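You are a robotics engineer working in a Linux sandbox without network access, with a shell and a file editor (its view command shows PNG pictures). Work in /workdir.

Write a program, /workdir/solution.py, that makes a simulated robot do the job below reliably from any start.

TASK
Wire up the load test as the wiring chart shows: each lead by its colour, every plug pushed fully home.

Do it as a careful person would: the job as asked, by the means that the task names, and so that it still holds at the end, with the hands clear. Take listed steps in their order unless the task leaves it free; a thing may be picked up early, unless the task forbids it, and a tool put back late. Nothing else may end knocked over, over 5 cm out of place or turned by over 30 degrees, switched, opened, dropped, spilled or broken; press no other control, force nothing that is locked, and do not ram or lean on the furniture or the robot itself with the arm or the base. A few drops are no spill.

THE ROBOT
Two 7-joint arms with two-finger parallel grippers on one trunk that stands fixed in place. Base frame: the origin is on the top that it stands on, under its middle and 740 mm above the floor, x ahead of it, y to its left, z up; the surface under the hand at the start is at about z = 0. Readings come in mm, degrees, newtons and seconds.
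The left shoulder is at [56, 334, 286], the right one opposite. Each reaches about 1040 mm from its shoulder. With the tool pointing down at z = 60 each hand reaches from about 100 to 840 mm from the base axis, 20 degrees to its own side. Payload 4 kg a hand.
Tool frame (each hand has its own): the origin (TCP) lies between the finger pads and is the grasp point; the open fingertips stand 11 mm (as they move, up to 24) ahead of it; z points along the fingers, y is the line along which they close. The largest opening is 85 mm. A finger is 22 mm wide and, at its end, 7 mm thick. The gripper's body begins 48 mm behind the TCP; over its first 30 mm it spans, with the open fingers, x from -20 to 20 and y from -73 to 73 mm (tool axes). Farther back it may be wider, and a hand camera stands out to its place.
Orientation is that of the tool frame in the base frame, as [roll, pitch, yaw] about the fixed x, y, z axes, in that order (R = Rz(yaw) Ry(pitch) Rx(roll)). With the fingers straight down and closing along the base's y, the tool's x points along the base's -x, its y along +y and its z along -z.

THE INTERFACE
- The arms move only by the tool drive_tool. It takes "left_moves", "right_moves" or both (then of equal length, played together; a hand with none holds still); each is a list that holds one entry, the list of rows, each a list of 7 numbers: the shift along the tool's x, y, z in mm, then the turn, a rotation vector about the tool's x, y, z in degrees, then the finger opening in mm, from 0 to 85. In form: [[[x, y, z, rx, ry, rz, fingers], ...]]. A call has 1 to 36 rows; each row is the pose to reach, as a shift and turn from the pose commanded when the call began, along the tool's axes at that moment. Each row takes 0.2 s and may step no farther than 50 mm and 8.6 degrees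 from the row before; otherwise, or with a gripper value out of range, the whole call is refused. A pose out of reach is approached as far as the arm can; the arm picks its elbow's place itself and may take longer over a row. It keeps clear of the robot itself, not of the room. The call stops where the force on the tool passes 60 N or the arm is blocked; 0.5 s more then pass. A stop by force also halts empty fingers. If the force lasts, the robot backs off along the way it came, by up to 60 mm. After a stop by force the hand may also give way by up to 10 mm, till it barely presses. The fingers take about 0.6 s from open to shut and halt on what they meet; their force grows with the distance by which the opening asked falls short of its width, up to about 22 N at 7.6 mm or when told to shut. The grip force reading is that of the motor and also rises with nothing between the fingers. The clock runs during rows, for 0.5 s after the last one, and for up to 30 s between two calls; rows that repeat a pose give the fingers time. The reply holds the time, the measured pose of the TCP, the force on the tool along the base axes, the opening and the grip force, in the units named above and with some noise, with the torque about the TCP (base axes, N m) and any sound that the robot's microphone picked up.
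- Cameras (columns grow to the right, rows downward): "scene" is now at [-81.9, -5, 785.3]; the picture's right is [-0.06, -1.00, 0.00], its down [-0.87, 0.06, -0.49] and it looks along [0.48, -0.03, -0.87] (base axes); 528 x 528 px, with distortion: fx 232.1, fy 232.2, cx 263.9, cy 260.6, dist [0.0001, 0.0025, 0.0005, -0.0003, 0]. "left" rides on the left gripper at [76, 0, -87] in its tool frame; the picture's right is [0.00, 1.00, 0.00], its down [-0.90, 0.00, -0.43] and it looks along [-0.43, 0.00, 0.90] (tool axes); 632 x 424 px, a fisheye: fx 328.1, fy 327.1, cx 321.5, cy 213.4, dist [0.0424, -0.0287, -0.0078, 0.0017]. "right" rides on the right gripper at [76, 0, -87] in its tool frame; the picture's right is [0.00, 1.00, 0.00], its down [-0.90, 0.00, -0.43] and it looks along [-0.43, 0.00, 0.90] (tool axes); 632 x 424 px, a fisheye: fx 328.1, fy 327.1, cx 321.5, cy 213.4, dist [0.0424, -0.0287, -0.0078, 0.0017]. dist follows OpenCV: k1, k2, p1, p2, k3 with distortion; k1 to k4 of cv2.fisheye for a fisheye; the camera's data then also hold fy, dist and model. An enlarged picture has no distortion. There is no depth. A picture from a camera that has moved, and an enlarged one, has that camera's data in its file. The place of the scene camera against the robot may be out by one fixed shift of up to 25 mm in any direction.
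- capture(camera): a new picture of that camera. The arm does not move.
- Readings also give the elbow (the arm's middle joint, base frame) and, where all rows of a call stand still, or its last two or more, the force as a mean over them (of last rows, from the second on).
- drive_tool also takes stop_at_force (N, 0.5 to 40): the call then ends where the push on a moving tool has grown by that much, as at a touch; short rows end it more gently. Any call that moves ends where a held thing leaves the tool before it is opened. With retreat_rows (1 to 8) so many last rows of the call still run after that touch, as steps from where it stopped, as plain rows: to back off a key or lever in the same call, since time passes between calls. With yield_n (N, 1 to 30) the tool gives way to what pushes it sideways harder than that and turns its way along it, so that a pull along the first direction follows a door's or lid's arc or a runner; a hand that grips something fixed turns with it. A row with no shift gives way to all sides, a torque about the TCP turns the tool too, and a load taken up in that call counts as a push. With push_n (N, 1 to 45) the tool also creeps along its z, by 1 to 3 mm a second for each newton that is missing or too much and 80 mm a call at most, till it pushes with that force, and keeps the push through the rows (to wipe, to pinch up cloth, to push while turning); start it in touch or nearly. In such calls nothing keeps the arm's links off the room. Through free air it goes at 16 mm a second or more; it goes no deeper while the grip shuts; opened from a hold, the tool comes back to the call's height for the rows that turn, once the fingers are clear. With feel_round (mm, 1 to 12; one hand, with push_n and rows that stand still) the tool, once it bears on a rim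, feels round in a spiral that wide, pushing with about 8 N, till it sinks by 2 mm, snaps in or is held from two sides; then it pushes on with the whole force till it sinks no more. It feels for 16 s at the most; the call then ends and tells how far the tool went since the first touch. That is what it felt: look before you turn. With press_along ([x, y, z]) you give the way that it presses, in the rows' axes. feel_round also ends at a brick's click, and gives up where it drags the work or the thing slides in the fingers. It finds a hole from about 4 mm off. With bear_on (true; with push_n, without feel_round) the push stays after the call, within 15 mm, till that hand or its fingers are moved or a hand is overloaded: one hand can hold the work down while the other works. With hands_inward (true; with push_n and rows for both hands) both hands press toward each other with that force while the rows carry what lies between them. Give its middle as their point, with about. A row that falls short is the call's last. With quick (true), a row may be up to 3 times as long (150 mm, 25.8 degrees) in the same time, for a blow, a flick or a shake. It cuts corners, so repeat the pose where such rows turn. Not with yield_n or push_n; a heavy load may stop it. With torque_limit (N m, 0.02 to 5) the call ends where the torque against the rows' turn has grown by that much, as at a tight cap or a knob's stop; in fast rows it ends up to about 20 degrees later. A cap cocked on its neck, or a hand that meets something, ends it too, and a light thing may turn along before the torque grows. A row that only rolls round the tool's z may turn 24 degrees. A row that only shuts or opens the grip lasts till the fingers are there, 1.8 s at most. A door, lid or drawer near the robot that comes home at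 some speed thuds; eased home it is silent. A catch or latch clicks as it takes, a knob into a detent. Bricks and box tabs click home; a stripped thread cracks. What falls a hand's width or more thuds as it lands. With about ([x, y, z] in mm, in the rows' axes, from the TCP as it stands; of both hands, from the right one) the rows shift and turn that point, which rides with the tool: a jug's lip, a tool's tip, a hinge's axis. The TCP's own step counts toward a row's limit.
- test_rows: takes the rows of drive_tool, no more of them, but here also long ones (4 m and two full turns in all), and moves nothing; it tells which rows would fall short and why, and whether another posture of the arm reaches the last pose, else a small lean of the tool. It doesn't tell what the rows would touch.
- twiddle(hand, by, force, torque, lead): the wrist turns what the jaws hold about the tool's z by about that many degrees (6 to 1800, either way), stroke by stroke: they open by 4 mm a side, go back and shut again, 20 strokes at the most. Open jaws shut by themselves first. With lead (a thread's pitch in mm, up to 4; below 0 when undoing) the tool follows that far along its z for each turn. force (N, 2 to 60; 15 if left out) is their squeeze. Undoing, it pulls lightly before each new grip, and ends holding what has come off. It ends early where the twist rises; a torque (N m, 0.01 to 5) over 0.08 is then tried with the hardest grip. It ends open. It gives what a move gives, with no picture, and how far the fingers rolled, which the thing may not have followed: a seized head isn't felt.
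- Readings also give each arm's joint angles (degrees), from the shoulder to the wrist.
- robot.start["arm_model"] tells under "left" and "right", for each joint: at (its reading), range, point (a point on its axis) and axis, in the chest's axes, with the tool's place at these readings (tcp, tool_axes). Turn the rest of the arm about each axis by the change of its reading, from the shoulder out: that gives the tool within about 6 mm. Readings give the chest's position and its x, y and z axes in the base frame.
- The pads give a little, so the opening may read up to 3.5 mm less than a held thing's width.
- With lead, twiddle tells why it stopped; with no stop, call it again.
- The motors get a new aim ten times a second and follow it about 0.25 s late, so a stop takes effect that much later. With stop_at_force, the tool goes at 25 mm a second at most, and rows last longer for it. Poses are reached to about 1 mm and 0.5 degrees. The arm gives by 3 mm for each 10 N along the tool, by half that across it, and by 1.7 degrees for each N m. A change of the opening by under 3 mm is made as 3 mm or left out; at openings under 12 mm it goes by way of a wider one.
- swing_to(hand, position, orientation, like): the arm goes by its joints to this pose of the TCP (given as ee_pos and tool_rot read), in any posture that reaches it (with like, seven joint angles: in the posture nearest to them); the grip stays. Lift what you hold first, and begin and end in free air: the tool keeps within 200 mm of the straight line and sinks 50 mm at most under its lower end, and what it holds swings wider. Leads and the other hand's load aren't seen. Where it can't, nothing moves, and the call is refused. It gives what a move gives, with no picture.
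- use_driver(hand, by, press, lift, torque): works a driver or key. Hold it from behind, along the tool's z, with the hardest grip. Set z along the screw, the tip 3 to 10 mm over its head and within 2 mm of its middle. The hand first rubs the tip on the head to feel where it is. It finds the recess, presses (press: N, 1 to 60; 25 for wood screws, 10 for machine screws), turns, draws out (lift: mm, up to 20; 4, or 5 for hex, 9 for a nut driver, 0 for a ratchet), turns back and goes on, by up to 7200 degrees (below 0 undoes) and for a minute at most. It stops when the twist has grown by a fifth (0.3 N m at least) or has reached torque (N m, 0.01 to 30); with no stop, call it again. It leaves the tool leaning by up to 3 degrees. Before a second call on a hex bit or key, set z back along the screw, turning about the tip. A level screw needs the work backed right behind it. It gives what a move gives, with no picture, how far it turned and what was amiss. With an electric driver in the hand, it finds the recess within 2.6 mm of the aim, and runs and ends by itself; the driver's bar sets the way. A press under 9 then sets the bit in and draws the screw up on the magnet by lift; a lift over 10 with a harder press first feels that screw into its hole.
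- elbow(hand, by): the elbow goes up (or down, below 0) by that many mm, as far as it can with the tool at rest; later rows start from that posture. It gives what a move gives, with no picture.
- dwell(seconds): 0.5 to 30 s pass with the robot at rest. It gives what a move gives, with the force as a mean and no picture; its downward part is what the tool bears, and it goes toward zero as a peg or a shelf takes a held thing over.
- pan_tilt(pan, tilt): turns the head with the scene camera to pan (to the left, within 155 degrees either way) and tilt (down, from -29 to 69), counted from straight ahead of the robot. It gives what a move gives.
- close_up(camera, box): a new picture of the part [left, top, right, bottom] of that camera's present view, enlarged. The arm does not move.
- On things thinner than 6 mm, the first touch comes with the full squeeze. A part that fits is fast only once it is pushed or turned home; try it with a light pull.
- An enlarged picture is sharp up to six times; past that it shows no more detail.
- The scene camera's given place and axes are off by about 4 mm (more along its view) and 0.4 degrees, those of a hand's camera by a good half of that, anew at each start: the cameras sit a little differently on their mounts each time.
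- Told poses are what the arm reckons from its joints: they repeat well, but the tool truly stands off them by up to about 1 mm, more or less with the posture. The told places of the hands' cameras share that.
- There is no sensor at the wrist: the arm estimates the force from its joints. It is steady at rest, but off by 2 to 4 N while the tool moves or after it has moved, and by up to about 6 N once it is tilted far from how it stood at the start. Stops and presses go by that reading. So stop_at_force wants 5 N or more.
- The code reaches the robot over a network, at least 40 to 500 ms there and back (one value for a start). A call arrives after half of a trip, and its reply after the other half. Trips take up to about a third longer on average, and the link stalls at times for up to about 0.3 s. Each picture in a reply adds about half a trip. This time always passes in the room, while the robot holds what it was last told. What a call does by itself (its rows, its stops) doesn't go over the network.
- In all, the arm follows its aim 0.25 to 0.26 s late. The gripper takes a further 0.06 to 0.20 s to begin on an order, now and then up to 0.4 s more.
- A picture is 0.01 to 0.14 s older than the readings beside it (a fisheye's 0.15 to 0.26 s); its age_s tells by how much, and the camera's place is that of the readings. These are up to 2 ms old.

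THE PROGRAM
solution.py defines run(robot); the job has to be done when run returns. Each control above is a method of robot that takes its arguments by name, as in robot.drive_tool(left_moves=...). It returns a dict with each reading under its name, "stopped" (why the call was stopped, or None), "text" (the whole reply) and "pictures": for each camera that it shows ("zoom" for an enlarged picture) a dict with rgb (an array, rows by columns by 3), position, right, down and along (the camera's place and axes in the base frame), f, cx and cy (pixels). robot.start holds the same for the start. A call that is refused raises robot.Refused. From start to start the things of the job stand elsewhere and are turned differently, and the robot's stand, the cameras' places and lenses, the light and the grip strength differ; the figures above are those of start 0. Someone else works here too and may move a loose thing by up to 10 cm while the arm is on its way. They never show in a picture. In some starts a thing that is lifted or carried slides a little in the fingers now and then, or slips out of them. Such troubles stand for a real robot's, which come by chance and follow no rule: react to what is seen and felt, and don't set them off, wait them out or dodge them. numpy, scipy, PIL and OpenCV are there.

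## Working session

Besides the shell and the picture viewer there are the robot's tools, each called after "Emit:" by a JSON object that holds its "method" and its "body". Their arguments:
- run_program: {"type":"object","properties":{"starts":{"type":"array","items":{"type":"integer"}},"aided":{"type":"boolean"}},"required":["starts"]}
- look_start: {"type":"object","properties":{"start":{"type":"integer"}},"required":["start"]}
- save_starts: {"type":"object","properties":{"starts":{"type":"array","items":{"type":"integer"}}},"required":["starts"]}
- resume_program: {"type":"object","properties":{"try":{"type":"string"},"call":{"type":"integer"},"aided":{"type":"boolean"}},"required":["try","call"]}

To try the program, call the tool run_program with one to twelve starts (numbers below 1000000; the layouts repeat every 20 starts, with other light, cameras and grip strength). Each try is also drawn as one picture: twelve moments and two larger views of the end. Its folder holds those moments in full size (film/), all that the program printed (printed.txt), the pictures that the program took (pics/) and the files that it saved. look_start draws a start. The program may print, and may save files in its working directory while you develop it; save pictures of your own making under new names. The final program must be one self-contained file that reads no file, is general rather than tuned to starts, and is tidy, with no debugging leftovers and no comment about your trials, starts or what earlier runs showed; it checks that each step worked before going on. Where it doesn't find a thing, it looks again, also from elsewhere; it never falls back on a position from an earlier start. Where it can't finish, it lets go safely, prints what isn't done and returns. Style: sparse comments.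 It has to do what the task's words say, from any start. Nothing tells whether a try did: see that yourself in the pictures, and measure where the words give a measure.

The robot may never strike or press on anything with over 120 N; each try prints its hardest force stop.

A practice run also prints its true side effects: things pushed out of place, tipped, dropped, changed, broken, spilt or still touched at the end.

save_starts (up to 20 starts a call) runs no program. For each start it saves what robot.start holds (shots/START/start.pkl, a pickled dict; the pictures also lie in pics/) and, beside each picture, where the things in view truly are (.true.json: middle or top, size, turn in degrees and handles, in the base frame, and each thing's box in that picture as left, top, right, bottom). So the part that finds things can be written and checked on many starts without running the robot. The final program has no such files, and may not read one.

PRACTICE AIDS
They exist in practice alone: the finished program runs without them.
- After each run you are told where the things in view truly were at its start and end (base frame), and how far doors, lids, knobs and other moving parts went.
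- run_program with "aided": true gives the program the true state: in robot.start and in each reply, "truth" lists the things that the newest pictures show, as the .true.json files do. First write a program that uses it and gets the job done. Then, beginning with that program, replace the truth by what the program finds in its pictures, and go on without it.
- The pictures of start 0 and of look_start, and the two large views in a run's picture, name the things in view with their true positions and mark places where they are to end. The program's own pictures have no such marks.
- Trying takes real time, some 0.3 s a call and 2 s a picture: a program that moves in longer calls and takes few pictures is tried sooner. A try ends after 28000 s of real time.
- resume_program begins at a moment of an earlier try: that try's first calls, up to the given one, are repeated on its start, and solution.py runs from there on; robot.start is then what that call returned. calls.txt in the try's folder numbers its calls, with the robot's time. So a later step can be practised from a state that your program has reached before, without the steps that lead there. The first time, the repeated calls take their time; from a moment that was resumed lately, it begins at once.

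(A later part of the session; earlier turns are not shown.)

```bash
cd /workdir; sed -n 860,1297p dev/sol.py
```

```text
            plugs += loose[:2 - len(ends)]
        note("plugs", [(p.colour[:3], p.at[:2], p.heading, p.score) for p in plugs])  #dbg
        snapshot(table, plugs)  #dbg
        return plugs

    def search(self, known):
        """Plugs that the hands' cameras see from above and the head's camera doesn't."""
        note("search")  #dbg
        plugs = list(known)
        for arm in self.arms:
            for middle in ((215, 100 * arm.side), (215, 330 * arm.side)):
                if arm.swing(pose_at((250, middle[1], 290), 0, 0)):
                    view = arm.look(box(np.r_[middle, 0], 165, 165, 0))
                    for plug in self.loose_plugs(self.table_in([view], np.subtract(middle, 175), np.add(middle, 175))):
                        if all(np.linalg.norm(plug.at - other.at) > 20 for other in plugs):
                            plugs.append(plug)
            arm.park()
        return plugs

    # ---- planning

    def entry(self, hold, socket, roll, out, lift=0):
        """The pose that has the held plug lined up, its middle so far out from the socket."""
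        heading = self.facing(socket)
        return carrying(hold, self.sockets[socket] - out * flat(heading) + lift * Z, heading, roll)

    def showing(self, hold, socket, roll):
        """The pose before the socket in which the hand's camera has only the table behind the held plug."""
        return self.entry(hold._replace(tilt=5), socket, roll, STAND_OFF + 10, -4)

    def roll_for(self, arm, hold, socket):
        """How far the hand has to lean sideways to serve this socket; None if it can't."""
        for roll in (0, 10, -10, 20, -20, 28, -28):
            poses = [self.entry(hold, socket, roll, out) for out in (BODY - 10, STAND_OFF)]
            if ease(arm.side, poses + [self.showing(hold, socket, roll)]) > 3:
                return roll
        return None

    def route(self, plan, grasp, hold):
        """The way up from a grasp, and on to the socket. A plug with a cord across its tail is first slid out from
        under it. With a landing place, the whole lead is lifted clear of the others and its free end set down there."""
        def lean(y):
            return plan.arm.side * np.clip(plan.arm.side * y / 6.5 - 8, -20, 25)

        up = [moved(grasp, SKIM * Z + run * flat(plan.plug.heading)) for run in (0, plan.slide)] if plan.slide else []
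        up.append(above(raised([grasp, *up][-1], 45), 90))
        ready = self.showing(hold, plan.socket, plan.roll)
        on = [above(moved(ready, -10 * X), 125), ready]
        if plan.landing is None:
            return up, on
        y = plan.landing[1]
        down = carrying(hold, plan.landing + (75, 0, 400), 0, lean(y) if plan.arm.side * y > 50 else 0)
        return up + [pose_at((260, y / 2, HANG), 0, 26, lean(y / 2))], [down, above((down + ready) / 2, 310)] + on

    def landing(self, ground, socket):
        """A clear place for a lead's free end, with the cord drawn nearly straight from the socket."""
        other = sum(self.wanting(self.chart[socket])) - socket
        inward = np.sign(self.sockets[other, 1] - self.sockets[socket, 1])
        angle, reach = np.array(list(product(range(-50, 71, 4), range(300, 391, 10)))).T
        places = self.sockets[socket] * (1, 1, 0) + reach[:, None] * flat(180. - inward * angle)
        merit = np.minimum(ground.table.under(ground.room, places), 60) - .15 * abs(reach - 370) - .3 * abs(angle - 35)
        merit -= .4 * np.maximum(abs(places[:, 1] - self.sockets[other, 1]) - 280, 0)
        merit[(places[:, 0] < 65) | (abs(places[:, 1]) > 260)] -= 200
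        return places[merit.argmax()], merit.max()

    def workable(self, ground, arm, plug, grips, socket, landing):
        """The cheapest grip with which this arm can take the plug all the way into the socket."""
        tried, trapped = set(), ground.crossed(plug, ground.fixed, -50)
        for cost, grip in grips:
            if grip[:2] in tried:
                continue
            tried.add(grip[:2])
            grasp = grip.pose(plug)
            hold = hold_of(grasp, plug)
            if ease(arm.side, [grasp, above(raised(grasp, 70), 190)]) < 0:
                continue
            roll = self.roll_for(arm, hold, socket)
            if roll is None:
                continue
            for turned in wrap(grasp[3]) + np.array([0, 360 * arm.side]):
                plug = plug._replace(heading=turned - grip.skew)
                grasp = grip.pose(plug)
                slide = ground.way_out(arm.side, plug, grip) if trapped else 0
                extra = abs(roll) / 30 + max(abs(turned) - 170, 0) / 100 + trapped * (1 + (SLIDE - slide) / 15)
                plan = Plan(cost + extra, arm, plug, grip, socket, roll, slide, landing)
                up, on = self.route(plan, grasp, hold)
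                if ease(arm.side, between([grasp, *up, *on], 60, 15)) > 0:
                    return plan
        return None

    def steps_for(self, ground, colour, plugs):
        """Ways to get on with one lead. One that is begun goes first, then those near the units, while they are free."""
        begun, steps, easiest = bool(self.plugged(colour)), [], np.inf
        for plug in plugs:
            failed = [grip for other, grip in self.setbacks
                      if other.colour == colour and np.linalg.norm(other.at - plug.at) < 25 and grip is not PINCH]
            grips = sorted((cost + sum(2.5 if abs(grip.skew - f.skew) < 15 else 1.5 for f in failed), grip)
                           for cost, grip in ground.grips(plug))
            for arm, socket in product(self.arms, self.wanting(colour)):
                landing, merit = (None, 0) if begun else self.landing(ground, socket)
                plan = self.workable(ground, arm, plug, grips, socket, landing)
                if plan:
                    easiest = min(easiest, plan.cost)
                    urge = -8 if begun else (self.row - plug.at[0]) / 45 - merit / 40
                    steps.append(Step(plan.cost + urge, partial(self.connect, plan)))
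        if easiest > 3:
            for cost, do in filter(None, (self.sweep_for(ground, colour, plugs), self.haul_for(ground, colour, plugs))):
                steps.append(Step(cost + 2 * self.tries[colour] - 8 * begun, do))
        return steps

    def sweep_for(self, ground, colour, plugs):
        """A stroke of the fingertips over the table that draws a plug away from the units by its cord."""
        points, headings = ground.cord(colour)
        points = points[(abs(headings - 90) < 45) & (abs(self.row - points[:, 0] - 62) < 38)]
        away = [np.linalg.norm(points - plug.at, axis=1) for plug in plugs if plug.at[0] > self.row - 80]
        if not away:
            return None
        merit = -abs(np.min(away, axis=0) - 42 - 15 * self.tries[colour]) - .1 * points[:, 0]
        for point in points[np.argsort(-merit)][:100:2]:
            corner = Hold(np.array([-11, 0, -FINGERTIP]), 30)
            start = carrying(corner, np.array([min(point[0] + 10, self.row - 21.5), point[1], 0]), 0)
            end = moved(start, -85 * X)
            path = between([above(start, 190), start, end, above(end, 190)], 20, 10)
            arm = max(self.arms, key=lambda arm: ease(arm.side, path))
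            fingers = path[:, None, :3] + box((0, 0, 5), 0, 24, FINGERTIP + 5) @ attitude(*start[3:]).T
            if ease(arm.side, path) > 0 and (ground.table.under(ground.hard[0], fingers) <= fingers[..., 2] + 1).all():
                return Step(-2, partial(self.sweep, arm, colour, start, end))
        return None

    def stretches(self, ground, colour, plugs):
        """Places to pinch a lead's cord as (cost, length of the end beyond, place), best first."""
        points, headings = ground.cord(colour)
        origin = [*self.sockets[self.plugged(colour)], np.array([self.row - 150, 0, SIDE])][0]
        found = []
        for point, heading in list(zip(points, headings))[::len(points) // 40 + 1]:
            end = min((plug.at - point for plug in plugs), key=np.linalg.norm, default=130 * unit(point - origin))
            spot = Plug(colour, point, heading + 180 * (end @ flat(heading) < 0), 0)
            off = abs(np.linalg.norm(end) - 48) if plugs else 350 - np.linalg.norm(point - origin)
            again = sum(np.linalg.norm(other.at - point) < 20 for other, grip in self.setbacks if grip is PINCH)
            found.append((ground.hindrance(spot, *PINCH.points()) + off / 50 + 2 * again, np.linalg.norm(end), spot))
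        return sorted((each for each in found if each[0] < 9), key=lambda each: each[0])

    def haul_for(self, ground, colour, plugs):
        """A way to lift a lead by a free stretch of its cord, and lay the plug next to that stretch in the open."""
        places = grid(self.row * X, X, np.arange(-190, -99, 10.), Y, np.arange(-220, 221, 10.)).reshape(-1, 3)
        side = self.sockets[self.wanting(colour), 1].mean() / 2
        merit = np.minimum(ground.table.under(ground.room, places), 50) - abs(places[:, 1] - side) / 8
        for cost, length, spot in self.stretches(ground, colour, plugs)[:10]:
            headroom = np.full(len(places), min(length + 70, 200))
            for anchor in self.sockets[self.plugged(colour)]:
                tether = max(np.linalg.norm(spot.at - anchor), LEAD - 1.6 * length) - 60
                slack = tether ** 2 - (np.linalg.norm(places - anchor, axis=1) + 40) ** 2
                headroom = np.minimum(headroom, 60 + np.sign(slack) * np.sqrt(abs(slack)))
            best = (merit + headroom / 4 - 99 * (headroom < 60) - np.linalg.norm(places - spot.at, axis=1) / 30).argmax()
            for heading, flip, arm in product((0, 45, -45, 90, -90), (0, 180, -180), self.arms):
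                grasp = PINCH.pose(spot._replace(heading=wrap(spot.heading) + flip))
                lay = pose_at(places[best] - 40 * flat(heading) + 38 * Z, heading + flip, 0)
                top = max(headroom[best], 60)
                way = [raised(grasp, 25), above((3 * grasp + lay) / 4, .7 * top), above(lay, top), lay]
                if ease(arm.side, between([above(grasp, 190), grasp, *way, above(lay, 200)], 60, 15)) > 0:
                    return Step(cost + 4, partial(self.haul, arm, spot, grasp, way))
        return None

    def next_step(self):
        """Checks the bench as it is now and returns what to do next, or None."""
        views = self.overview()
        self.follow_units()
        table = self.table_in(views, (-30, -520), (int(self.row) + 40, 480))
        for socket in range(len(self.chart)):
            seen = self.stands_in(views, table.white, socket)
            if seen != (socket in self.done):
                if not self.inspect(socket):
                    self.done.discard(socket)
                elif seen and self.tries[socket] < 3:
                    return partial(self.press_again, socket)
        for each in UNITS:
            out = max(self.row - self.sockets[list(each.sockets), 0].min(), 1.5 * abs(self.facing(each.sockets[0])))
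            if out > (18 if self.done.issuperset(each.sockets) else 6) and self.tries[each.name] < 3:
                return partial(self.seat, each)
        ground, plugs = Ground(table, self), self.loose_plugs(table)
        for looked_again in (False, True):
            steps = [step for colour in self.unfinished()
                     for step in self.steps_for(ground, colour, [plug for plug in plugs if plug.colour == colour])]
            note("steps", [(s.do.func.__name__, s.cost) for s in sorted(steps, key=lambda s: s.cost)[:4]])  #dbg
            best = min(steps, key=lambda step: step.cost, default=Step(0, None)).do
            missing = len(self.chart) - len(self.done) - len(plugs)
            if looked_again or not missing or best and best.func != self.haul:
                return best
            plugs = self.search(plugs)

    # ---- doing

    def pick(self, plan):
        """Takes the plug and returns how it lies in the hand, or None."""
        arm, grip, plug = plan.arm, plan.grip, plan.plug
        lookout = raised(grip.pose(plug), 70)
        arm.opening = grip.opening
        plug = arm.reach(above(lookout, 190)) and arm.glide(lookout) and self.look_closely(arm, plug)
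        if not plug:
            return None
        grasp = grip.pose(plug)
        arm.glide(raised(grasp, 25))
        if not arm.glide(grasp, step=5, stop_at_force=10) and arm.pose()[2] > grasp[2] + 3:
            note("blocked", arm.pose()[2] - grasp[2])  #dbg
            return None
        for _ in range(3):
            arm.fingers(0)
            if abs(grip.skew) > 15 or arm.reading("finger_gap") > 12.4:
                arm.fingers(18, 0)
            note("gripped", arm.pose() - grasp, arm.reading("finger_gap"))  #dbg
            if not 11 < arm.reading("finger_gap") < 12.7:
                return None
            hold = hold_of(arm.pose(), plug)
            hold = self.look_at_hold(arm, hold._replace(at=hold.at * (1, 0, 1)), plug.colour, lying_hold)
            if hold is None:
                return None
            if .5 < hold.at[0] < 10:
                return hold
            plug = plug._replace(at=held(arm.pose(), hold))
            arm.fingers(18)
            arm.glide(moved(arm.pose(), (hold.at[0] - np.clip(hold.at[0], 3, 5)) * flat(grasp[3])))
        return None

    def look_closely(self, arm, expected):
        view = arm.look(box(expected.at, 45, 45, 0))
        table = Table([view], expected.at[:2] - 55, expected.at[:2] + 55)
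        near = [plug for plug in table.plugs(expected.colour)
                if np.linalg.norm(plug.at - expected.at) < 16 and abs(wrap(plug.heading - expected.heading)) < 25]
        if not near:
            note("not seen", table.plugs(expected.colour))  #dbg
            return None
        at, heading = near[0].at, expected.heading + wrap(near[0].heading - expected.heading)
        change, cover = fit_outline(view, likeness(view.rgb / table.white, expected.colour),
                                    lambda c: (at + c * (1, 1, 0), attitude(heading + c[2])), (1.5, 1.5, 4))
        plug = expected._replace(at=at + change * (1, 1, 0), heading=heading + change[2])
        note("closely", plug.at - expected.at, plug.heading - expected.heading, cover)  #dbg
        overlay(view, plug.at, attitude(plug.heading))  #dbg
        return plug if cover > .55 else None

    def look_at_hold(self, arm, hold, colour, measure):
        pose = arm.pose()
        axes = attitude(*pose[3:]) @ attitude(0, -hold.tilt)
        view = arm.look(held(pose, hold) + box(np.zeros(3), 32, 14, 10) @ axes.T)
        keep(dict(pose=pose, picture=view.picture, position=view.position, hold=tuple(hold), colour=colour, lying=measure is lying_hold))  #dbg
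        seen = measure(view, pose, hold, colour)  #dbg
        overlay(view, held(pose, seen or hold), attitude(*pose[3:]) @ attitude(0, -(seen or hold).tilt))  #dbg
        return seen  #dbg
        return measure(view, pose, hold, colour)

    def look_at_socket(self, arm, socket):
        """The socket's middle as this hand's camera has it, or None."""
        view = arm.look(box(self.sockets[socket], 1, 26, 26))
        step = .25
        span = np.arange(-24, 24, step)
        places = grid(self.sockets[socket], Z, span, flat(self.facing(socket) + 90), span)
        metal = np.log(np.maximum(view.sample(places).min(-1), 0) + 10)
        rim = [ring_match(metal, step, [(2.7, 3.2, 1), (*band, -1)]) for band in ((-1, 2.1), (3.9, 5.5))]
        score = np.minimum(*rim) + .5 * ring_scores(view, places, step)[socket % 2]
        score[np.linalg.norm(places - self.sockets[socket], axis=-1) > 13] = -1
        best = np.unravel_index(score.argmax(), score.shape)
        note("ring", socket, places[best] - self.sockets[socket], score[best])  #dbg
        height = SOCKET_Z + np.clip(places[best][2] - SOCKET_Z, -1.5, 1.5)
        return view.slide(places[best], Z, height) if score[best] > .35 else None

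    def push_home(self, plan, hold):
        """Lines the plug up by eye and pushes till it snaps in. Returns whether it did, and how it is held."""
        arm, socket = plan.arm, plan.socket
        heading = self.facing(socket)
        way = flat(heading)

        def short():
            return (hole - held(arm.pose(), hold)) @ way - BODY

        for attempt in range(3):
            if attempt:
                arm.glide(self.showing(hold, socket, plan.roll), step=10)
            seen = arm.holding() and self.look_at_hold(arm, hold, plan.plug.colour, carried_hold)
            if not (seen and 3 < seen.tilt < 36 and -4 < seen.at[0] < 13):
                break
            hold = seen
            arm.glide(self.entry(hold._replace(tilt=17), socket, plan.roll, STAND_OFF, 2), step=10)
            hole = self.look_at_socket(arm, socket)
            if hole is None:
                break
            for out in (TIP + 11, TIP + 8):
                arm.glide(carrying(hold, hole - out * way, heading, plan.roll), step=10)
            self.snapped = felt = False
            touch = None
            for force in (11, 24, 32, 40):
                arm.press(max(force + 10, 32) * way, force)
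                touch = touch or short()
                note("pushed", force, self.snapped, short())  #dbg
                if self.snapped:
                    return True, hold
                if not felt and short() > (RIM if force < 20 else RIM - 3):
                    along = (attitude(*arm.pose()[3:]) @ DOWN).T @ way
                    arm.drive([[0] * 7] * 5, push_n=9, press_along=along.tolist(), feel_round=5 + attempt)
                    felt = True
                    note("felt", short())  #dbg
                if short() > max(RIM, touch - 4) or not arm.holding():
                    break
            if self.snapped:
                return True, hold
            stuck = short()
            arm.glide(moved(arm.pose(), (min(stuck, 16) - 30) * way), step=5)
            if stuck > 9:  # The camera tells least about depth; the touch on the rim makes up for it.
                sight = unit(hold.at - arm.lens_at)
                error = np.clip(stuck - TIP + BODY, -6, 6) / (sight @ attitude(0, -hold.tilt)[:, 0])
                hold = hold._replace(at=hold.at + error * sight)
        return False, hold

    def set_down(self, arm, hold):
        """Lays a plug that is still in the hand on the table, away from the units."""
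        here = arm.pose()
        down = carrying(hold, np.array([self.row - 120, np.clip(here[1], -230, 230), SIDE + 3]), here[3])
        arm.glide(above(here, 60), above(down, max(here[2] - 50, 60)), above(down, 50), step=20)
        arm.glide(down, step=5, stop_at_force=8)

    def connect(self, plan):
        arm, home = plan.arm, False
        note("PLAN", arm.name, plan.plug, plan.grip, plan.socket, plan.roll, plan.landing, "slide", plan.slide, plan.cost)  #dbg
        hold = self.pick(plan)
        if hold:
            up, on = self.route(plan, arm.pose(), hold)
            if arm.glide(*up, step=20, stop_at_force=12) and arm.glide(*on, step=20):
                home, hold = self.push_home(plan, hold)
            else: note("hooked", arm.pose(), self.state["stopped"])  #dbg
            if not home and arm.holding():
                self.set_down(arm, hold)
        if home:
            self.done.add(plan.socket)
        else:
            note("FAILED")  #dbg
            self.setbacks.append((plan.plug, plan.grip))
        arm.let_go()

    def press_again(self, socket):
        """Pushes home a plug that stands in its socket without having been heard to snap in."""
        note("AGAIN", socket)  #dbg
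        self.tries[socket] += 1
        plug = Plug(None, np.zeros(3), 0., 0)
        hold, way = hold_of(Grip(0, 11, 2.5, .5).pose(plug), plug), flat(self.facing(socket))
        for arm in self.arms:
            roll = self.roll_for(arm, hold, socket)
            if roll is not None:
                break
        grasp = self.entry(hold, socket, roll or 0, BODY + 5)
        arm.opening, self.snapped = 24, False
        if (arm.reach(raised(grasp, 150)) and arm.glide(raised(grasp, 30))
                and arm.glide(grasp, step=5, stop_at_force=10)):
            arm.fingers(0)
            for force in (24, 32, 38):
                if arm.holding() and not self.snapped:
                    arm.press((force + 10) * way, force)
            if arm.holding():
                self.done.add(socket)
        arm.let_go()

    def seat(self, each):
        """Eases a unit that stands out of the row back to the rail, which then takes the push of the plugs."""
        note("SEAT", each.name, self.sockets[list(each.sockets), 0], self.facing(each.sockets[0]))  #dbg
        self.tries[each.name] += 1
        face = self.sockets[list(each.sockets)].mean(0)
        arm, nose = self.arms[int(face[1] > 0)], Hold(11 * X - FINGERTIP * Z, 30)
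        roll = max((0, -15 * arm.side), key=lambda roll: ease(arm.side, carrying(nose, face, 0, roll)))
        start = carrying(nose, np.array([face[0] - 15, face[1], 56]), 0, roll)
        if arm.reach(above(moved(start, -30 * X), 210)):
            arm.fingers(0)
            arm.glide(moved(start, 25 * Z), start, step=20)
            arm.press((self.row - face[0] + 55) * X, 40)
            arm.glide(moved(arm.pose(), (-20, 0, 25)))
        arm.let_go()

    def sweep(self, arm, colour, start, end):
        note("SWEEP", arm.name, colour, start, end[0])  #dbg
        self.tries[colour] += 1
        arm.opening = 8
        if arm.reach(above(start, 190)) and arm.glide(moved(start, 25 * Z)):
            arm.glide(start, step=5, stop_at_force=8)
            arm.glide(end, step=5, stop_at_force=9)
            arm.glide(moved(arm.pose(), (8, 0, 40)))
        arm.let_go()

    def haul(self, arm, spot, grasp, way):
        note("HAUL", arm.name, spot.colour, grasp, way[-1])  #dbg
        self.tries[spot.colour] += 1
        self.setbacks.append((spot, PINCH))
        arm.opening = PINCH.opening
        if arm.reach(above(grasp, 190)) and arm.glide(way[0]):
            arm.glide(grasp, step=5, stop_at_force=8)
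            arm.fingers(0)
            note("pinched", arm.pose()[2], arm.reading("finger_gap"))  #dbg
            if .5 < arm.reading("finger_gap") < 6 and not arm.glide(*way, step=20, stop_at_force=12):
                note("hooked", arm.pose(), self.state["stopped"])  #dbg
                arm.glide(np.r_[arm.pose()[:2], way[-1][2], arm.pose()[3:]], step=10, stop_at_force=10)
        arm.let_go()

    def prepare(self):
        for arm in self.arms:
            here = arm.pose()
            arm.glide(np.r_[min(here[0], 420), here[1], 420, here[3:]])
            arm.park()
            arm.calibrate()
        if not self.find_sockets():
            return "the sockets were not found, so nothing is wired"
        return None if self.find_chart() else "the chart could not be read, so nothing is wired"

    def wire(self):
        for turn in range(len(self.chart) + PATIENCE, -1, -1):
            checkpoint(self)  #dbg
            try:
                step = self.next_step()
                if not step or not turn:
                    break
                step()
            except self.robot.Refused as why:
                print(f"A move was refused: {why}")
                self.withdraw()
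        return "; ".join(f"the {self.chart[socket]} lead is not in the {each.name}"
                         for each in UNITS for socket in each.sockets if socket not in self.done)

    def withdraw(self):
        """Lowers what a hand still holds, and takes both hands away."""
        for arm in self.arms:
            with suppress(self.robot.Refused):
                if arm.holding():
                    self.set_down(arm, Hold((SIDE - FINGERTIP) * Z, 11))
                arm.let_go()


def run(robot):
    cell = Cell(robot)
    try:
        left = cell.prepare() or cell.wire()
    except robot.Refused as why:
        cell.withdraw()
        left = f"nothing is wired, as a move was refused ({why})"
    print(f"Not done: {left}." if left else "All ten plugs are home.")
```

```bash
cd /workdir; cat dev/dbg.py dev/brief.py dev/load.py dev/ed.py dev/util.py dev/cat.py; head -30 runs/017_start84/log.txt | cut -c1-400
```

```text
import time, json, pickle, cv2, numpy as np
LOG=[None]; CALLS=[0]; T0=time.time(); LAST={}
def fmt(v):
    if isinstance(v,np.ndarray) and v.ndim==0: v=float(v)
    if isinstance(v,np.ndarray): return '['+' '.join(fmt(x) for x in v)+']'
    if isinstance(v,(float,np.floating)): return '%.2f'%v if abs(v)<1 else '%.1f'%v
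    if isinstance(v,(list,tuple)): return '('+' '.join(fmt(x) for x in v)+')'
    return str(v)
def note(*a):
    with open('log.txt','a') as f: f.write('%03d '%CALLS[0]+' '.join(fmt(x) for x in a)+'\n')
def overlay(view,at,axes):
    import sys
    sol=LAST['mod']; m=sol['outline'](view,at,axes); im=np.uint8(view.rgb).copy()
    cs,_=cv2.findContours(m,cv2.RETR_EXTERNAL,cv2.CHAIN_APPROX_NONE); cv2.drawContours(im,cs,-1,(255,0,255),1)
    cv2.circle(im,tuple(int(v) for v in view.project(at+30*axes[:,0])),3,(0,255,255),-1)
    cv2.imwrite('o%03d.jpg'%CALLS[0],im[:,:,::-1])
    T=LAST.get('truth')
    if T:
        P=[np.array(t['centre']) for t in T if 'plug' in t['name']]
        if P: c=at+3*axes[:,0]; t=min((t for t in T if 'plug' in t['name']),key=lambda t:np.linalg.norm(t['centre']-c)); note('   err',c-t['centre'],'pitch',round(float(abs(np.degrees(np.arcsin(axes[2,0]))))),abs(90-t['tilt']))
def snapshot(table,plugs):
    im=np.uint8(np.clip(table.rgb*150,0,255)).copy()
    for p in plugs:
        a=(p.at[:2]-table.low)[::-1]; d=np.array([np.sin(np.radians(p.heading)),np.cos(np.radians(p.heading))])
        cv2.line(im,tuple(int(v) for v in a+18*d),tuple(int(v) for v in a+40*d),(255,0,255),1)
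    cv2.imwrite('t%03d.jpg'%CALLS[0],im[::-1,::-1,::-1])
def keep(d):
    d['truth']=LAST.get('truth'); pickle.dump(d,open('k%03d.pkl'%CALLS[0],'wb'))
def checkpoint(c):
    D={k:v for k,v in c.__dict__.items() if k not in('robot','arms','eye','state','setbacks')}
    D['setbacks']=[(tuple(p),tuple(g)) for p,g in c.setbacks]
    pickle.dump(dict(D=D,eye=(c.eye.picture,c.eye.position),state={k:v for k,v in c.state.items() if k not in('pictures','truth')},
        arms=[{k:v for k,v in a.__dict__.items() if k!='cell'} for a in c.arms]),open('c%03d.pkl'%CALLS[0],'wb'))
def restore(ns,robot,path):
    d=pickle.load(open(path,'rb')); c=object.__new__(ns['Cell']); c.__dict__.update(d['D']); c.robot=robot; c.state=d['state']
    c.setbacks=[(ns['Plug'](*p),ns['PINCH'] if tuple(g)==(0,0,0,0) else ns['Grip'](*g)) for p,g in c.setbacks]
    c.eye=ns['View'](d['eye'][0]); c.eye.position=d['eye'][1]; c.arms=[]
    for a in d['arms']:
        arm=object.__new__(ns['Arm']); arm.__dict__.update(a); arm.cell=c; c.arms.append(arm)
    if 'tries' not in d['D']:
        c.tries=ns['Counter'](); c.surveyed=c.sockets.copy(); c.row=np.percentile(c.sockets[:,0],80); c.tops=None
    CALLS[0]=int(path[-7:-4]); return c
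def film(cell):
    pass
class Proxy:
    def __init__(s,r): s._r=r; s.start=r.start; s.Refused=r.Refused
    def __getattr__(s,name):
        f=getattr(s._r,name)
        def call(**kw):
            CALLS[0]+=1
            r=f(**kw)
            h=kw.get('hand') or ('left' if 'left_moves' in kw else 'right' if 'right_moves' in kw else None)
            T=r.get('truth')
            if T is not None and name in('close_up','capture'): LAST['truth']=T['things'] if isinstance(T,dict) else T
            if h:
                extra=[l[:170] for l in r['text'].split('\n') if not l.startswith(('clock','left_','right_','chest','head','left joints','right joints'))]
                o={k:v for k,v in kw.items() if k in('stop_at_force','push_n','feel_round')}
                with open('moves.txt','a') as g: g.write('%03d %.0f %s %s %s F%s g%.1f q%s el%s %s %s\n'%(CALLS[0],r['clock'],name[:5],h[0],fmt(np.array(r[h+'_ee_pos'])),fmt(np.array(r[h+'_wrist_force'])),r[h+'_finger_gap'],np.int32(r[h+'_joint angles']),np.int32(r[h+'_elbow']),o or '',extra or ''))
            return r
        return call
def launch(robot,path='/workdir/dev/sol.py',entry=None):
    import traceback, shutil
    shutil.copy(path,'sol_used.py')
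    ns=dict(note=note,overlay=overlay,snapshot=snapshot,film=film,keep=keep,checkpoint=checkpoint,__name__='sol'); exec(compile(open(path).read(),'sol.py','exec'),ns); LAST['mod']=ns
    try: (entry or (lambda ns,r: ns['run'](r)))(ns,Proxy(robot))
    except Exception: traceback.print_exc(limit=-3); note(traceback.format_exc())
    note('real',time.time()-T0)
def auto(robot,tweak=None):
    if robot.start['clock']<1: return launch(robot)
    import glob
    best=None
    for f in glob.glob('/workdir/runs/*/c[0-9]*.pkl'):
        s=pickle.load(open(f,'rb'))['state']; d=abs(s['clock']-robot.start['clock'])
        if best is None or d<best[0]: best=(d,f)
    note('resume',*best)
    def entry(ns,r):
        c=restore(ns,r,best[1]); c.state={**c.state,**{k:v for k,v in robot.start.items() if k!='pictures'}}
        if tweak: tweak(ns,c)
        print(c.wire())
    launch(robot,entry=entry)
import sys,re
for run in sys.argv[1:]:
    print('==',run.split('/')[-1]); line=''
    for l in open(run+'/log.txt'):
        if not re.match(r'\d\d\d+ ',l):
            if 'Error' in l: line+=' '+l.strip()
            continue
        n,k,*r=l.split(); r=' '.join(r) if r else ''
        nums=re.findall(r'-?\d+\.?\d*',r)
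        if k=='PLAN':
            if line: print(line)
            m=re.match(r'(\w)\w+ \((\w{3})\w* \[(\S+) (\S+) \S+ (\S+) \S+ \(([^)]*)\) (\d) (\S+) (\S)',r)
            line='%s %s %s(%.0f,%.0f,%.0f) [%s]>%s%s'%(n,m[1],m[2],float(m[3]),float(m[4]),float(m[5]),' '.join('%g'%float(x) for x in m[6].split()),m[7],'' if m[9]=='N' else 'H')
            if float(nums[-2]): line+=' slide'+nums[-2]
            if float(nums[-1])>3: line+=' c'+nums[-1]
        elif k in('SWEEP','HAUL','SEAT','AGAIN'): print(line); line='%s %s %s'%(n,k,re.sub(r'\.\d+','',r)[:62])
        elif k=='gripped' and not 11.6<float(nums[-1])<12.4: line+=' g'+nums[-1]
        elif k=='pinched': line+=' g'+nums[-1]
        elif k=='lying' and (abs(float(nums[0]))>2.5 or float(nums[-1])<.4 or float(nums[1])>.05): line+=' ly%.0f'%float(nums[0])+('/%s/%s'%tuple(nums[1:]) if float(nums[-1])<.4 or float(nums[1])>.05 else '')
        elif k=='hold' and (max(abs(float(x)) for x in nums[:2])>2.5 or abs(float(nums[2]))>7 or float(nums[-1])<.5): line+=' h(%.0f,%.0f,%.0f)/%s'%(*map(float,nums[:3]),nums[-1])
        elif k=='felt': line+=' f%.0f'%float(nums[0])
        elif k=='pushed': line+=' t%.0f'%float(nums[1]) if nums[0]=='11' and 'True' not in r else ' %s+'%nums[0] if 'True' in r else ' %s:%.0f'%(nums[0],float(nums[1]))
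        elif k=='ring' and (float(nums[-1])<.5 or abs(float(nums[3]))>2.5): line+=' ring'+r[1:]
        elif k=='check' and float(nums[1])<.45: line+=' ck%s=%s'%(nums[0],nums[1])
        elif k=='unit' and (max(abs(float(x)) for x in nums[1:])>3 or float(nums[0])<.8): line+=' '+r[:3]+'(%s)'%' '.join('%g'%float(x) for x in nums)
        elif k in('blocked','hooked'): line+=' %s%.0f'%(k,float(nums[0 if k=='blocked' else 2]))
        elif k in('FAILED','not','swing','Traceback','search','inspect'): line+=' '+k
        elif k=='real': line+='\nreal '+r
    print(line)
    for l in open(run+'/moves.txt'):
        if 'leant' in l: print(l[:200])
import sys; sys.path.insert(0,'/workdir/dev')
import dbg
def quiet(*a,**k): pass
def module(note=quiet,overlay=quiet):
    ns=dict(note=note,overlay=overlay,snapshot=quiet,film=quiet,keep=quiet,checkpoint=quiet,__name__='sol'); exec(compile(open('/workdir/dev/sol.py').read(),'/workdir/dev/sol.py','exec'),ns); dbg.LAST['mod']=ns; return ns
def say(*a): print(' '.join(dbg.fmt(x) for x in a))
class Ed:
    def __init__(s,p='/workdir/dev/sol.py'): s.p=p; s.s=open(p).read()
    def rep(s,a,b,n=1):
        assert s.s.count(a)==n,(a,s.s.count(a)); s.s=s.s.replace(a,b)
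    def cut(s,a,b,new):
        i=s.s.index(a); j=s.s.index(b,i) if b else len(s.s); s.s=s.s[:i]+new+s.s[j:]
    def save(s): compile(s.s,s.p,'exec'); open(s.p,'w').write(s.s)
import json, cv2, numpy as np
def load(path):
    path=path.replace('.png','').replace('.json','')
    c=json.load(open(path+'.json'))
    for k in ('position','right','down','along','dist'):
        if k in c: c[k]=np.array(c[k],float)
    c['rgb']=cv2.imread(path+'.png')[:,:,::-1].copy()
    return c
def project(c,P):
    d=np.asarray(P,float)-c['position']
    x,y,z=d@c['right'],d@c['down'],d@c['along']
    a,b=x/z,y/z; m=c.get('model')
    if m=='fisheye':
        r=np.hypot(x,y)+1e-9; t=np.arctan2(r,z); k=c['dist']
        s=t*(1+k[0]*t**2+k[1]*t**4+k[2]*t**6+k[3]*t**8)/r; a,b=x*s,y*s
    elif m=='radial':
        k=c['dist']; r2=a*a+b*b; s=1+k[0]*r2+k[1]*r2**2+k[4]*r2**3
        a,b=a*s+2*k[2]*a*b+k[3]*(r2+2*a*a), b*s+k[2]*(r2+2*b*b)+2*k[3]*a*b
    return np.stack([c['f']*a+c['cx'],c.get('fy',c['f'])*b+c['cy']],-1)
def warp(c,o,u,v,nu,nv,step):
    j,i=np.meshgrid(np.arange(nu),np.arange(nv))
    P=np.array(o,float)+j[...,None]*step*np.array(u,float)+i[...,None]*step*np.array(v,float)
    q=project(c,P).astype(np.float32)
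    return cv2.remap(c['rgb'],q[...,0],q[...,1],cv2.INTER_CUBIC)
def save(p,im): cv2.imwrite(p,np.ascontiguousarray(im[:,:,::-1]))
import sys, cv2, numpy as np
out=sys.argv[1]; cols=int(sys.argv[2]); H=int(sys.argv[3])
ims=[]
for f in sys.argv[4:]:
    im=cv2.imread(f); s=H/im.shape[0]; im=cv2.resize(im,None,fx=s,fy=s,interpolation=cv2.INTER_AREA if s<1 else cv2.INTER_CUBIC)[:H]
    if im.shape[0]<H: im=np.pad(im,((0,H-im.shape[0]),(0,0),(0,0)))
    cv2.putText(im,f.split('/')[-1][:-4],(4,16),0,0.5,(255,0,255),1); ims.append(im)
rows=[np.hstack(ims[i:i+cols]) for i in range(0,len(ims),cols)]
W=max(r.shape[1] for r in rows)
cv2.imwrite(out,np.vstack([np.pad(r,((0,0),(0,W-r.shape[1]),(0,0))) for r in rows]))
004 lens left [-1.0 0.91 2.0] [0.00 -0.00 0.05]
009 lens right [-0.10 -0.25 1.9] [0.00 -0.00 -0.00]
016 pairs [[392.1 177.0 392.1 134.3] [392.1 72.8 392.1 30.0] [391.7 313.6 391.7 264.4] [392.4 -218.0 392.4 -267.2] [392.4 -55.6 392.1 -104.7] [392.1 -105.2 395.2 -155.4]]
022 sockets [-14.3 2.1 -15.4] 4 [367.8 309.2 367.8 261.5 367.6 175.3 367.8 133.4 367.6 73.6 367.6 31.1 368.0 -101.0 371.1 -150.1 369.0 -211.5 369.0 -259.6]
026 plugs ((red [347.0 -103.0] 282.0 0.87) (red [283.0 315.0] 96.0 0.86) (yel [167.0 182.0] 96.0 0.97) (yel [168.0 -242.0] 270.0 0.96) (gre [302.0 -198.0] 270.0 0.86) (gre [335.0 222.0] 84.0 0.85) (blu [240.0 -301.0] 264.0 0.89) (blu [273.0 120.0] 84.0 0.88) (bla [209.0 302.0] 90.0 0.96) (bla [201.0 -121.0] 270.0 0.89))
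026 steps ((connect 1.5) (connect 1.6) (connect 2.2) (connect 2.3))
026 PLAN left (blue [273.0 120.0 6.0] 84.0 0.88) (0 11 2.5 4.2) 5 0 [76.0 -196.7 0.00] slide 0 0.80
029 closely [-0.32 0.95 0.00] 1.8 0.95
029    err [-0.10 -0.05 0.00] pitch 0 0
032 gripped [0.74 -0.34 0.04 0.07 0.10 -0.20] 12.0
033 lying -0.25 0.00 0.90
033    err [-0.28 -0.36 0.00] pitch 0 0
037 hold [0.96 0.09 1.8] 0.89
037    err [0.57 -0.10 -0.43] pitch 8 6
039 ring 5 [0.00 0.00 0.00] 0.94
042 pushed 11 False 3.7
043 pushed 24 True -1.7
049 unit board 1.00 0.00 (1 0)
049 plugs ((red [283.0 315.0] 96.0 0.87) (red [347.0 -103.0] 282.0 0.86) (yel [167.0 182.0] 96.0 0.97) (yel [168.0 -242.0] 270.0 0.96) (gre [302.0 -198.0] 270.0 0.86) (gre [335.0 222.0] 84.0 0.85) (blu [163.6 -134.2] 324.0 0.99) (bla [209.0 302.0] 90.0 0.96) (bla [201.0 -120.0] 270.0 0.89))
049 steps ((connect -8.0) (connect -5.8) (connect 2.3) (connect 2.4))
049 PLAN left (blue [163.6 -134.2 6.0] -36.0 0.99) (0 11 2.5 0.50) 9 0 None slide 0 0.03
052 closely [0.32 -0.90 0.00] -2.4 1.0
052    err [0.29 -0.94 -2.0] pitch 0 3
055 gripped [-0.71 0.30 0.84 -0.28 0.10 -0.20] 12.0
056 lying 3.5 0.00 1.0
056    err [3.8 -3.4 -3.0] pitch 0 5
059 hold [-0.61 -0.82 -7.0] 1.0
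059    err [3.5 0.04 -4.0] pitch 1 1
061 ring 9 [0.00 0.75 -0.50] 0.83
064 pushed 11 False 4.2
```

```bash
cd /workdir; ls runs/017_start84/pics | head -24; for s in 85 89 93 94 95; do python dev/brief.py runs/017_start$s | cut -c1-220; done
```

```text
000_left.json
000_left.png
000_right.json
000_right.png
000_scene.json
000_scene.png
005_zoom.json
005_zoom.png
012_zoom.json
012_zoom.png
015_scene.json
015_scene.png
018_zoom.json
018_zoom.png
019_zoom.json
019_zoom.png
022_zoom.json
022_zoom.png
026_zoom.json
026_zoom.png
028_zoom.json
028_zoom.png
030_zoom.json
030_zoom.png
== 017_start85

026 SWEEP left green [324 -111 26 0 30 0] 239
037 r red(241,-73,-108) [0 11 2.5 0.5]>0H g12.4 ly10 ly17 ly-6 FAILED
060 l blu(249,182,78) [0 11 2.5 4.2]>5H t5 24+
084 l blu(158,-137,-48) [0 11 2.5 0.5]>9 blocked5 FAILED
095 r blu(158,-137,-48) [-40 11 2.5 0.5]>9 c4.4 g15.7 FAILED
108 l blu(157,-148,-72) [10 11 2.5 0.5]>9 c4.1 g15.7 FAILED
121 r blu(154,-151,-60) [-20 11 2.5 0.5]>9 c5.9 g15.7 FAILED search
144 HAUL right blue [204 52 24 -180 0 0] [228 -100 38 0 0 0] g1.9 hooked56 boa(0.99 -1 -6 -4)
157 SEAT board [363 362 361 361] -1
168 l blu(113,-239,258) [-10 11 2.5 0.5]>9 t4 24+ boa(0.99 0 1 -4)
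191 l gre(315,261,84) [-20 24 2.5 0.5]>8H ly4 t4 24+
216 l gre(169,-69,24) [0 11 2.5 4.2]>7 t11 24:2 32+
239 l yel(214,-297,-84) [20 11 2.5 0.5]>4H ly3 t4 24+
263 l yel(184,-97,-36) [0 11 2.5 0.5]>6 t4 24+
285 r red(246,336,90) [-30 11 2.5 0.5]>0H ly8 ly3 t6 24+
315 r red(160,96,-60) [0 11 2.5 4.2]>2 g12.4 t4 24+
337 r bla(158,-130,-90) [0 11 2.5 0.5]>1H t10 24:8 32+
361 r bla(168,80,-48) [0 11 2.5 0.5]>3 t6 24+
real 1822.3
== 017_start89

036 SEAT load [297 299] 2 swing
048 SEAT load [297 299] 2 swing
060 SEAT load [297 299] 2 swing
072 SWEEP right green [278 101 26 0 30 0] 193
083 r red(249,277,54) [0 11 2.5 0.5]>0H t10 24:6 32+
108 r red(163,72,-30) [0 11 2.5 4.2]>2 g12.4 ly3 t3 24+
130 SWEEP left green [272 -208 26 0 30 0] 187
141 r yel(183,254,90) [-30 11 2.5 0.5]>6H ly3 hooked202 FAILED
158 r bla(152,-183,-84) [0 17 2.5 0.5]>1H g16.0 FAILED
171 r yel(142,-150,-78) [-10 11 2.5 4.2]>6H t3 24+
195 r yel(158,123,42) [-20 11 2.5 0.5]>4 ly9 g12.4 ly8 ly5 FAILED
221 r yel(175,131,30) [0 11 6 0.5]>4 g16.8 FAILED
234 r yel(172,132,30) [-20 11 2.5 0.5]>4 c4.5 g16.0 FAILED
247 r yel(168,138,36) [0 11 2.5 0.5]>4 c5.5 t4 24+
269 l blu(196,134,90) [-10 24 2.5 4.2]>5H t2 24+ search
303 HAUL left blue [112 -120 24 -10 0 0] [88 -160 38 0 0 0] g2.0
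314 HAUL left blue [85 -162 24 -10 0 0] [178 -150 38 0 0 0] g2.8
325 HAUL left blue [124 -138 24 -30 0 0] [178 -80 38 0 0 0] g2.0
336 l gre(208,139,72) [0 11 2.5 0.5]>8H t4 24+ loa(0.97 -2 14 -1)
360 l gre(166,25,48) [10 11 2.5 4.2]>7 t4 24+ loa(0.97 -2 14 -1)
382 l blu(264,-95,42) [-30 17 2.5 0.5]>9 c10.0 ly-8/0.25/0.37 FAILED loa(0.97 -2 14 -1)
396 HAUL left blue [238 -19 24 0 0 0] [168 -70 38 0 0 0] g1.6 hooked97 boa(0.99 -7 -28 -9) loa(0.97 -2 14 -1)
408 SEAT board [298 292 285 279] -7 boa(0.99 0 1 -8) loa(0.97 -2 14 -1)
419 HAUL left blue [210 -32 24 20 0 0] [178 -200 38 0 0 0] g0.00 boa(0.99 0 1 -8) loa(0.97 -2 14 -1)
429 HAUL left black [153 -150 24 100 0 0] [158 70 38 180 0 0] g6.0 boa(0.99 0 1 -8) loa(0.97 -2 14 -1)
439 HAUL right black [136 164 24 260 0 0] [158 70 38 180 0 0] g2.8 boa(0.99 0 1 -8) loa(0.97 -2 14 -1)
450 r bla(232,87,0) [0 11 2.5 0.5]>1H ly3 t6 24+ boa(0.99 0 1 -8) loa(0.97 -2 14 -1)
473 l bla(155,-53,-24) [40 11 2.5 4.2]>3 slide90 c3.8 blocked4 FAILED boa(0.99 0 1 -8) loa(0.97 -2 14 -1)
484 r bla(150,-65,-54) [-20 11 2.5 4.2]>3 slide90 c5.8 h(-0,-1,8)/0.81 t2 24+ boa(0.99 0 1 -8) loa(0.97 -2 14 -1)
507 l blu(244,-48,-12) [40 17 2.5 0.5]>9 c6.9 ly16 g2.0 FAILED boa(0.99 0 1 -8) loa(0.97 -2 14 -1)
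525 l blu(275,-51,-30) [40 17 6 4.2]>9 c9.8 g2.4 FAILED boa(0.99 0 1 -8) loa(0.97 -2 14 -1)
538 HAUL left blue [227 -67 24 30 0 0] [178 -210 38 0 0 0] g2.8 hooked91 boa(0.98 2 -2 -12) loa(0.97 -2 14 -1)
550 SWEEP left blue [232 -131 26 0 30 0] 147 boa(0.98 2 -2 -12) loa(0.97 -2 14 -1)
561 l blu(264,-62,-42) [20 17 6 0.5]>9 c15.1 blocked11 FAILED boa(0.98 2 -2 -12) loa(0.98 -2 14 -1)
572 l blu(267,-62,-42) [40 17 6 0.5]>9 c16.0 ly8 ly5 ly5 hooked74 FAILED boa(0.99 1 -4 -12) loa(0.97 -2 14 -1)
599 HAUL left blue [229 -63 24 20 0 0] [178 -210 38 180 0 0] g1.6 hooked54 boa(0.98 1 -6 -13) loa(0.98 -2 14 -1)
611 l blu(192,-54,-30) [40 17 2.5 0.5]>9 ly4 t2 24+ boa(0.98 1 -6 -13) loa(0.98 -1 18 -2)
real 2618.9
== 017_start93

026 SEAT supply [352 353] 0 sup(0.98 -1 16 2)
037 SEAT load [347 348] 1 sup(0.98 -1 16 2) loa(0.99 -1 20 0)
048 r red(279,-56,-90) [0 11 2.5 0.5]>0H t11 24:7 32+ sup(0.98 -1 16 2) loa(0.99 -1 20 0)
072 r red(178,116,-60) [0 11 2.5 0.5]>2 t9 24:6 32:2 40+ sup(0.99 -1 16 2) loa(0.99 -1 20 0)
096 r blu(255,-168,-90) [0 11 2.5 0.5]>5H t13 f6 24+ sup(0.98 -1 16 2) loa(0.99 -1 20 0)
120 l blu(182,-112,-48) [0 11 2.5 0.5]>9 t4 24+ sup(0.98 -1 16 2) loa(0.99 -1 20 0)
142 r bla(221,-66,-90) [0 11 2.5 0.5]>1H t16 f6 24:6 32:6 40:6 t10 24:6 32+ sup(0.99 -1 16 2) loa(0.99 -1 20 0)
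178 r bla(163,100,-54) [0 11 2.5 4.2]>3 ly3 t8 24+ sup(0.99 -1 16 2) loa(0.99 -1 20 0)
201 r gre(311,-142,-90) [30 17 2.5 0.5]>8H ly5 t6 24+ sup(0.99 -1 16 2) loa(0.99 -1 20 0)
225 l gre(138,98,78) [0 11 2.5 4.2]>7 t3 24+ sup(0.99 -1 16 2) loa(0.99 -1 20 0)
247 r yel(113,-129,-96) [0 11 2.5 0.5]>6H t8 24:5 32:4 40:3 ring [0.00 -0.75 -12.8] 0.31 FAILED sup(0.99 -1 16 2) amm(0.95 4 -21 4) loa(0.99 -1 20 0)
280 SEAT ammeter [344 348] 4 sup(0.99 -1 16 2) amm(0.98 0 1 5) loa(0.99 -1 20 0)
291 r yel(250,-1,12) [0 11 2.5 0.5]>4H t7 24+ sup(0.99 -1 16 2) amm(0.98 0 1 5) loa(0.99 -1 20 0)
314 r yel(157,-57,-48) [-20 11 2.5 0.5]>6 ly3 t11 24:6 32:5 40:3 ring [0.00 -0.25 -1.0] 0.22 FAILED sup(0.99 -1 16 2) amm(0.98 6 -55 12) loa(0.99 -1 20 0)
346 SEAT ammeter [309 314] 6 sup(0.99 -1 16 2) amm(0.98 3 -1 10) loa(0.99 -1 20 0)
357 l yel(251,3,0) [0 11 2.5 0.5]>6 t12 24:8 32:8 40:8 FAILED sup(0.99 -1 16 2) amm(0.99 0 1 11) loa(0.99 -1 20 0)
386 l yel(247,-1,0) [-20 11 2.5 0.5]>6 ly5 t13 f2 24+ sup(0.99 -1 16 2) amm(0.99 0 1 11) loa(0.99 -1 20 0)
real 1826.0
== 017_start94

026 SWEEP right green [346 28 26 0 30 0] 261
034 SWEEP right green [345 18 26 0 30 0] 260
042 l blu(301,-407,-78) [20 17 2.5 0.5]>5H t6 24+
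067 l blu(159,-155,6) [0 11 2.5 0.5]>9 t6 24+
089 r red(316,185,72) [-30 17 2.5 0.5]>2H t4 24+
113 r red(142,150,42) [0 11 2.5 0.5]>0 t5 24+
135 SWEEP left green [346 0 26 0 30 0] 261
143 l yel(205,-340,-84) [20 11 2.5 0.5]>6H ly4 t4 24+
168 l yel(165,41,30) [20 11 2.5 0.5]>4 ly6 t4 24+
191 l bla(184,203,90) [0 17 2.5 0.5]>1H ly6/0.00/0.12 FAILED
204 r bla(176,-219,-84) [0 24 2.5 0.5]>1H t10 24:8 32+
228 r bla(165,-50,-36) [-30 11 2.5 0.5]>3 ly9 t9 24:5 32+
257 SWEEP left green [338 -211 26 0 30 0] 253
268 l gre(323,-331,-54) [10 24 6 0.5]>8H ly5 t5 24+
292 l gre(173,-100,42) [0 11 2.5 0.5]>7 t7 24+
real 1556.4
== 017_start95
026 r gre(241,-176,-96) [10 11 2.5 0.5]>8H t6 24:4 32+
050 r gre(160,61,30) [-40 11 2.5 0.5]>7 ly7 t2 24+
073 r bla(210,368,84) [-20 11 2.5 0.5]>1H t5 24+
098 r bla(163,85,-36) [0 11 2.5 0.5]>3 t6 24+
120 r red(230,-91,-96) [0 11 2.5 0.5]>0H slide90 ly0/0.26/0.94 FAILED
133 SWEEP right red [260 207 26 0 30 0] 175
144 l yel(178,-255,-78) [10 17 2.5 0.5]>4H t5 24+
167 l yel(164,-78,-18) [20 11 2.5 4.2]>6 slide90 ly14 ly6 h(1,1,10)/0.71 t4 24+
200 HAUL right red [216 275 24 60 0 0] [119 160 38 0 0 0] g2.7
211 r red(112,186,-198) [0 11 2.5 0.5]>2H not FAILED
220 HAUL right blue [141 226 24 260 0 0] [129 -20 38 180 0 0] g5.2 hooked98
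232 r red(167,192,-18) [0 11 2.5 0.5]>0H swing FAILED
241 r red(167,192,-18) [0 11 2.5 0.5]>0H swing FAILED
250 r red(167,192,-18) [20 11 2.5 4.2]>0H c4.6 g12.4 ly6 h(1,1,15)/0.71 t11 24:7 32:7 40+
277 r red(207,119,-48) [30 11 6 4.2]>2 c5.4 t8 24+ search
310 HAUL right blue [104 214 24 60 0 0] [169 60 38 0 0 0] g2.7
321 r blu(255,33,-120) [40 17 2.5 0.5]>9H c4.1 t5 24+
345 l blu(210,18,42) [30 17 2.5 0.5]>5 ly4 t4 24+
real 1781.5
```

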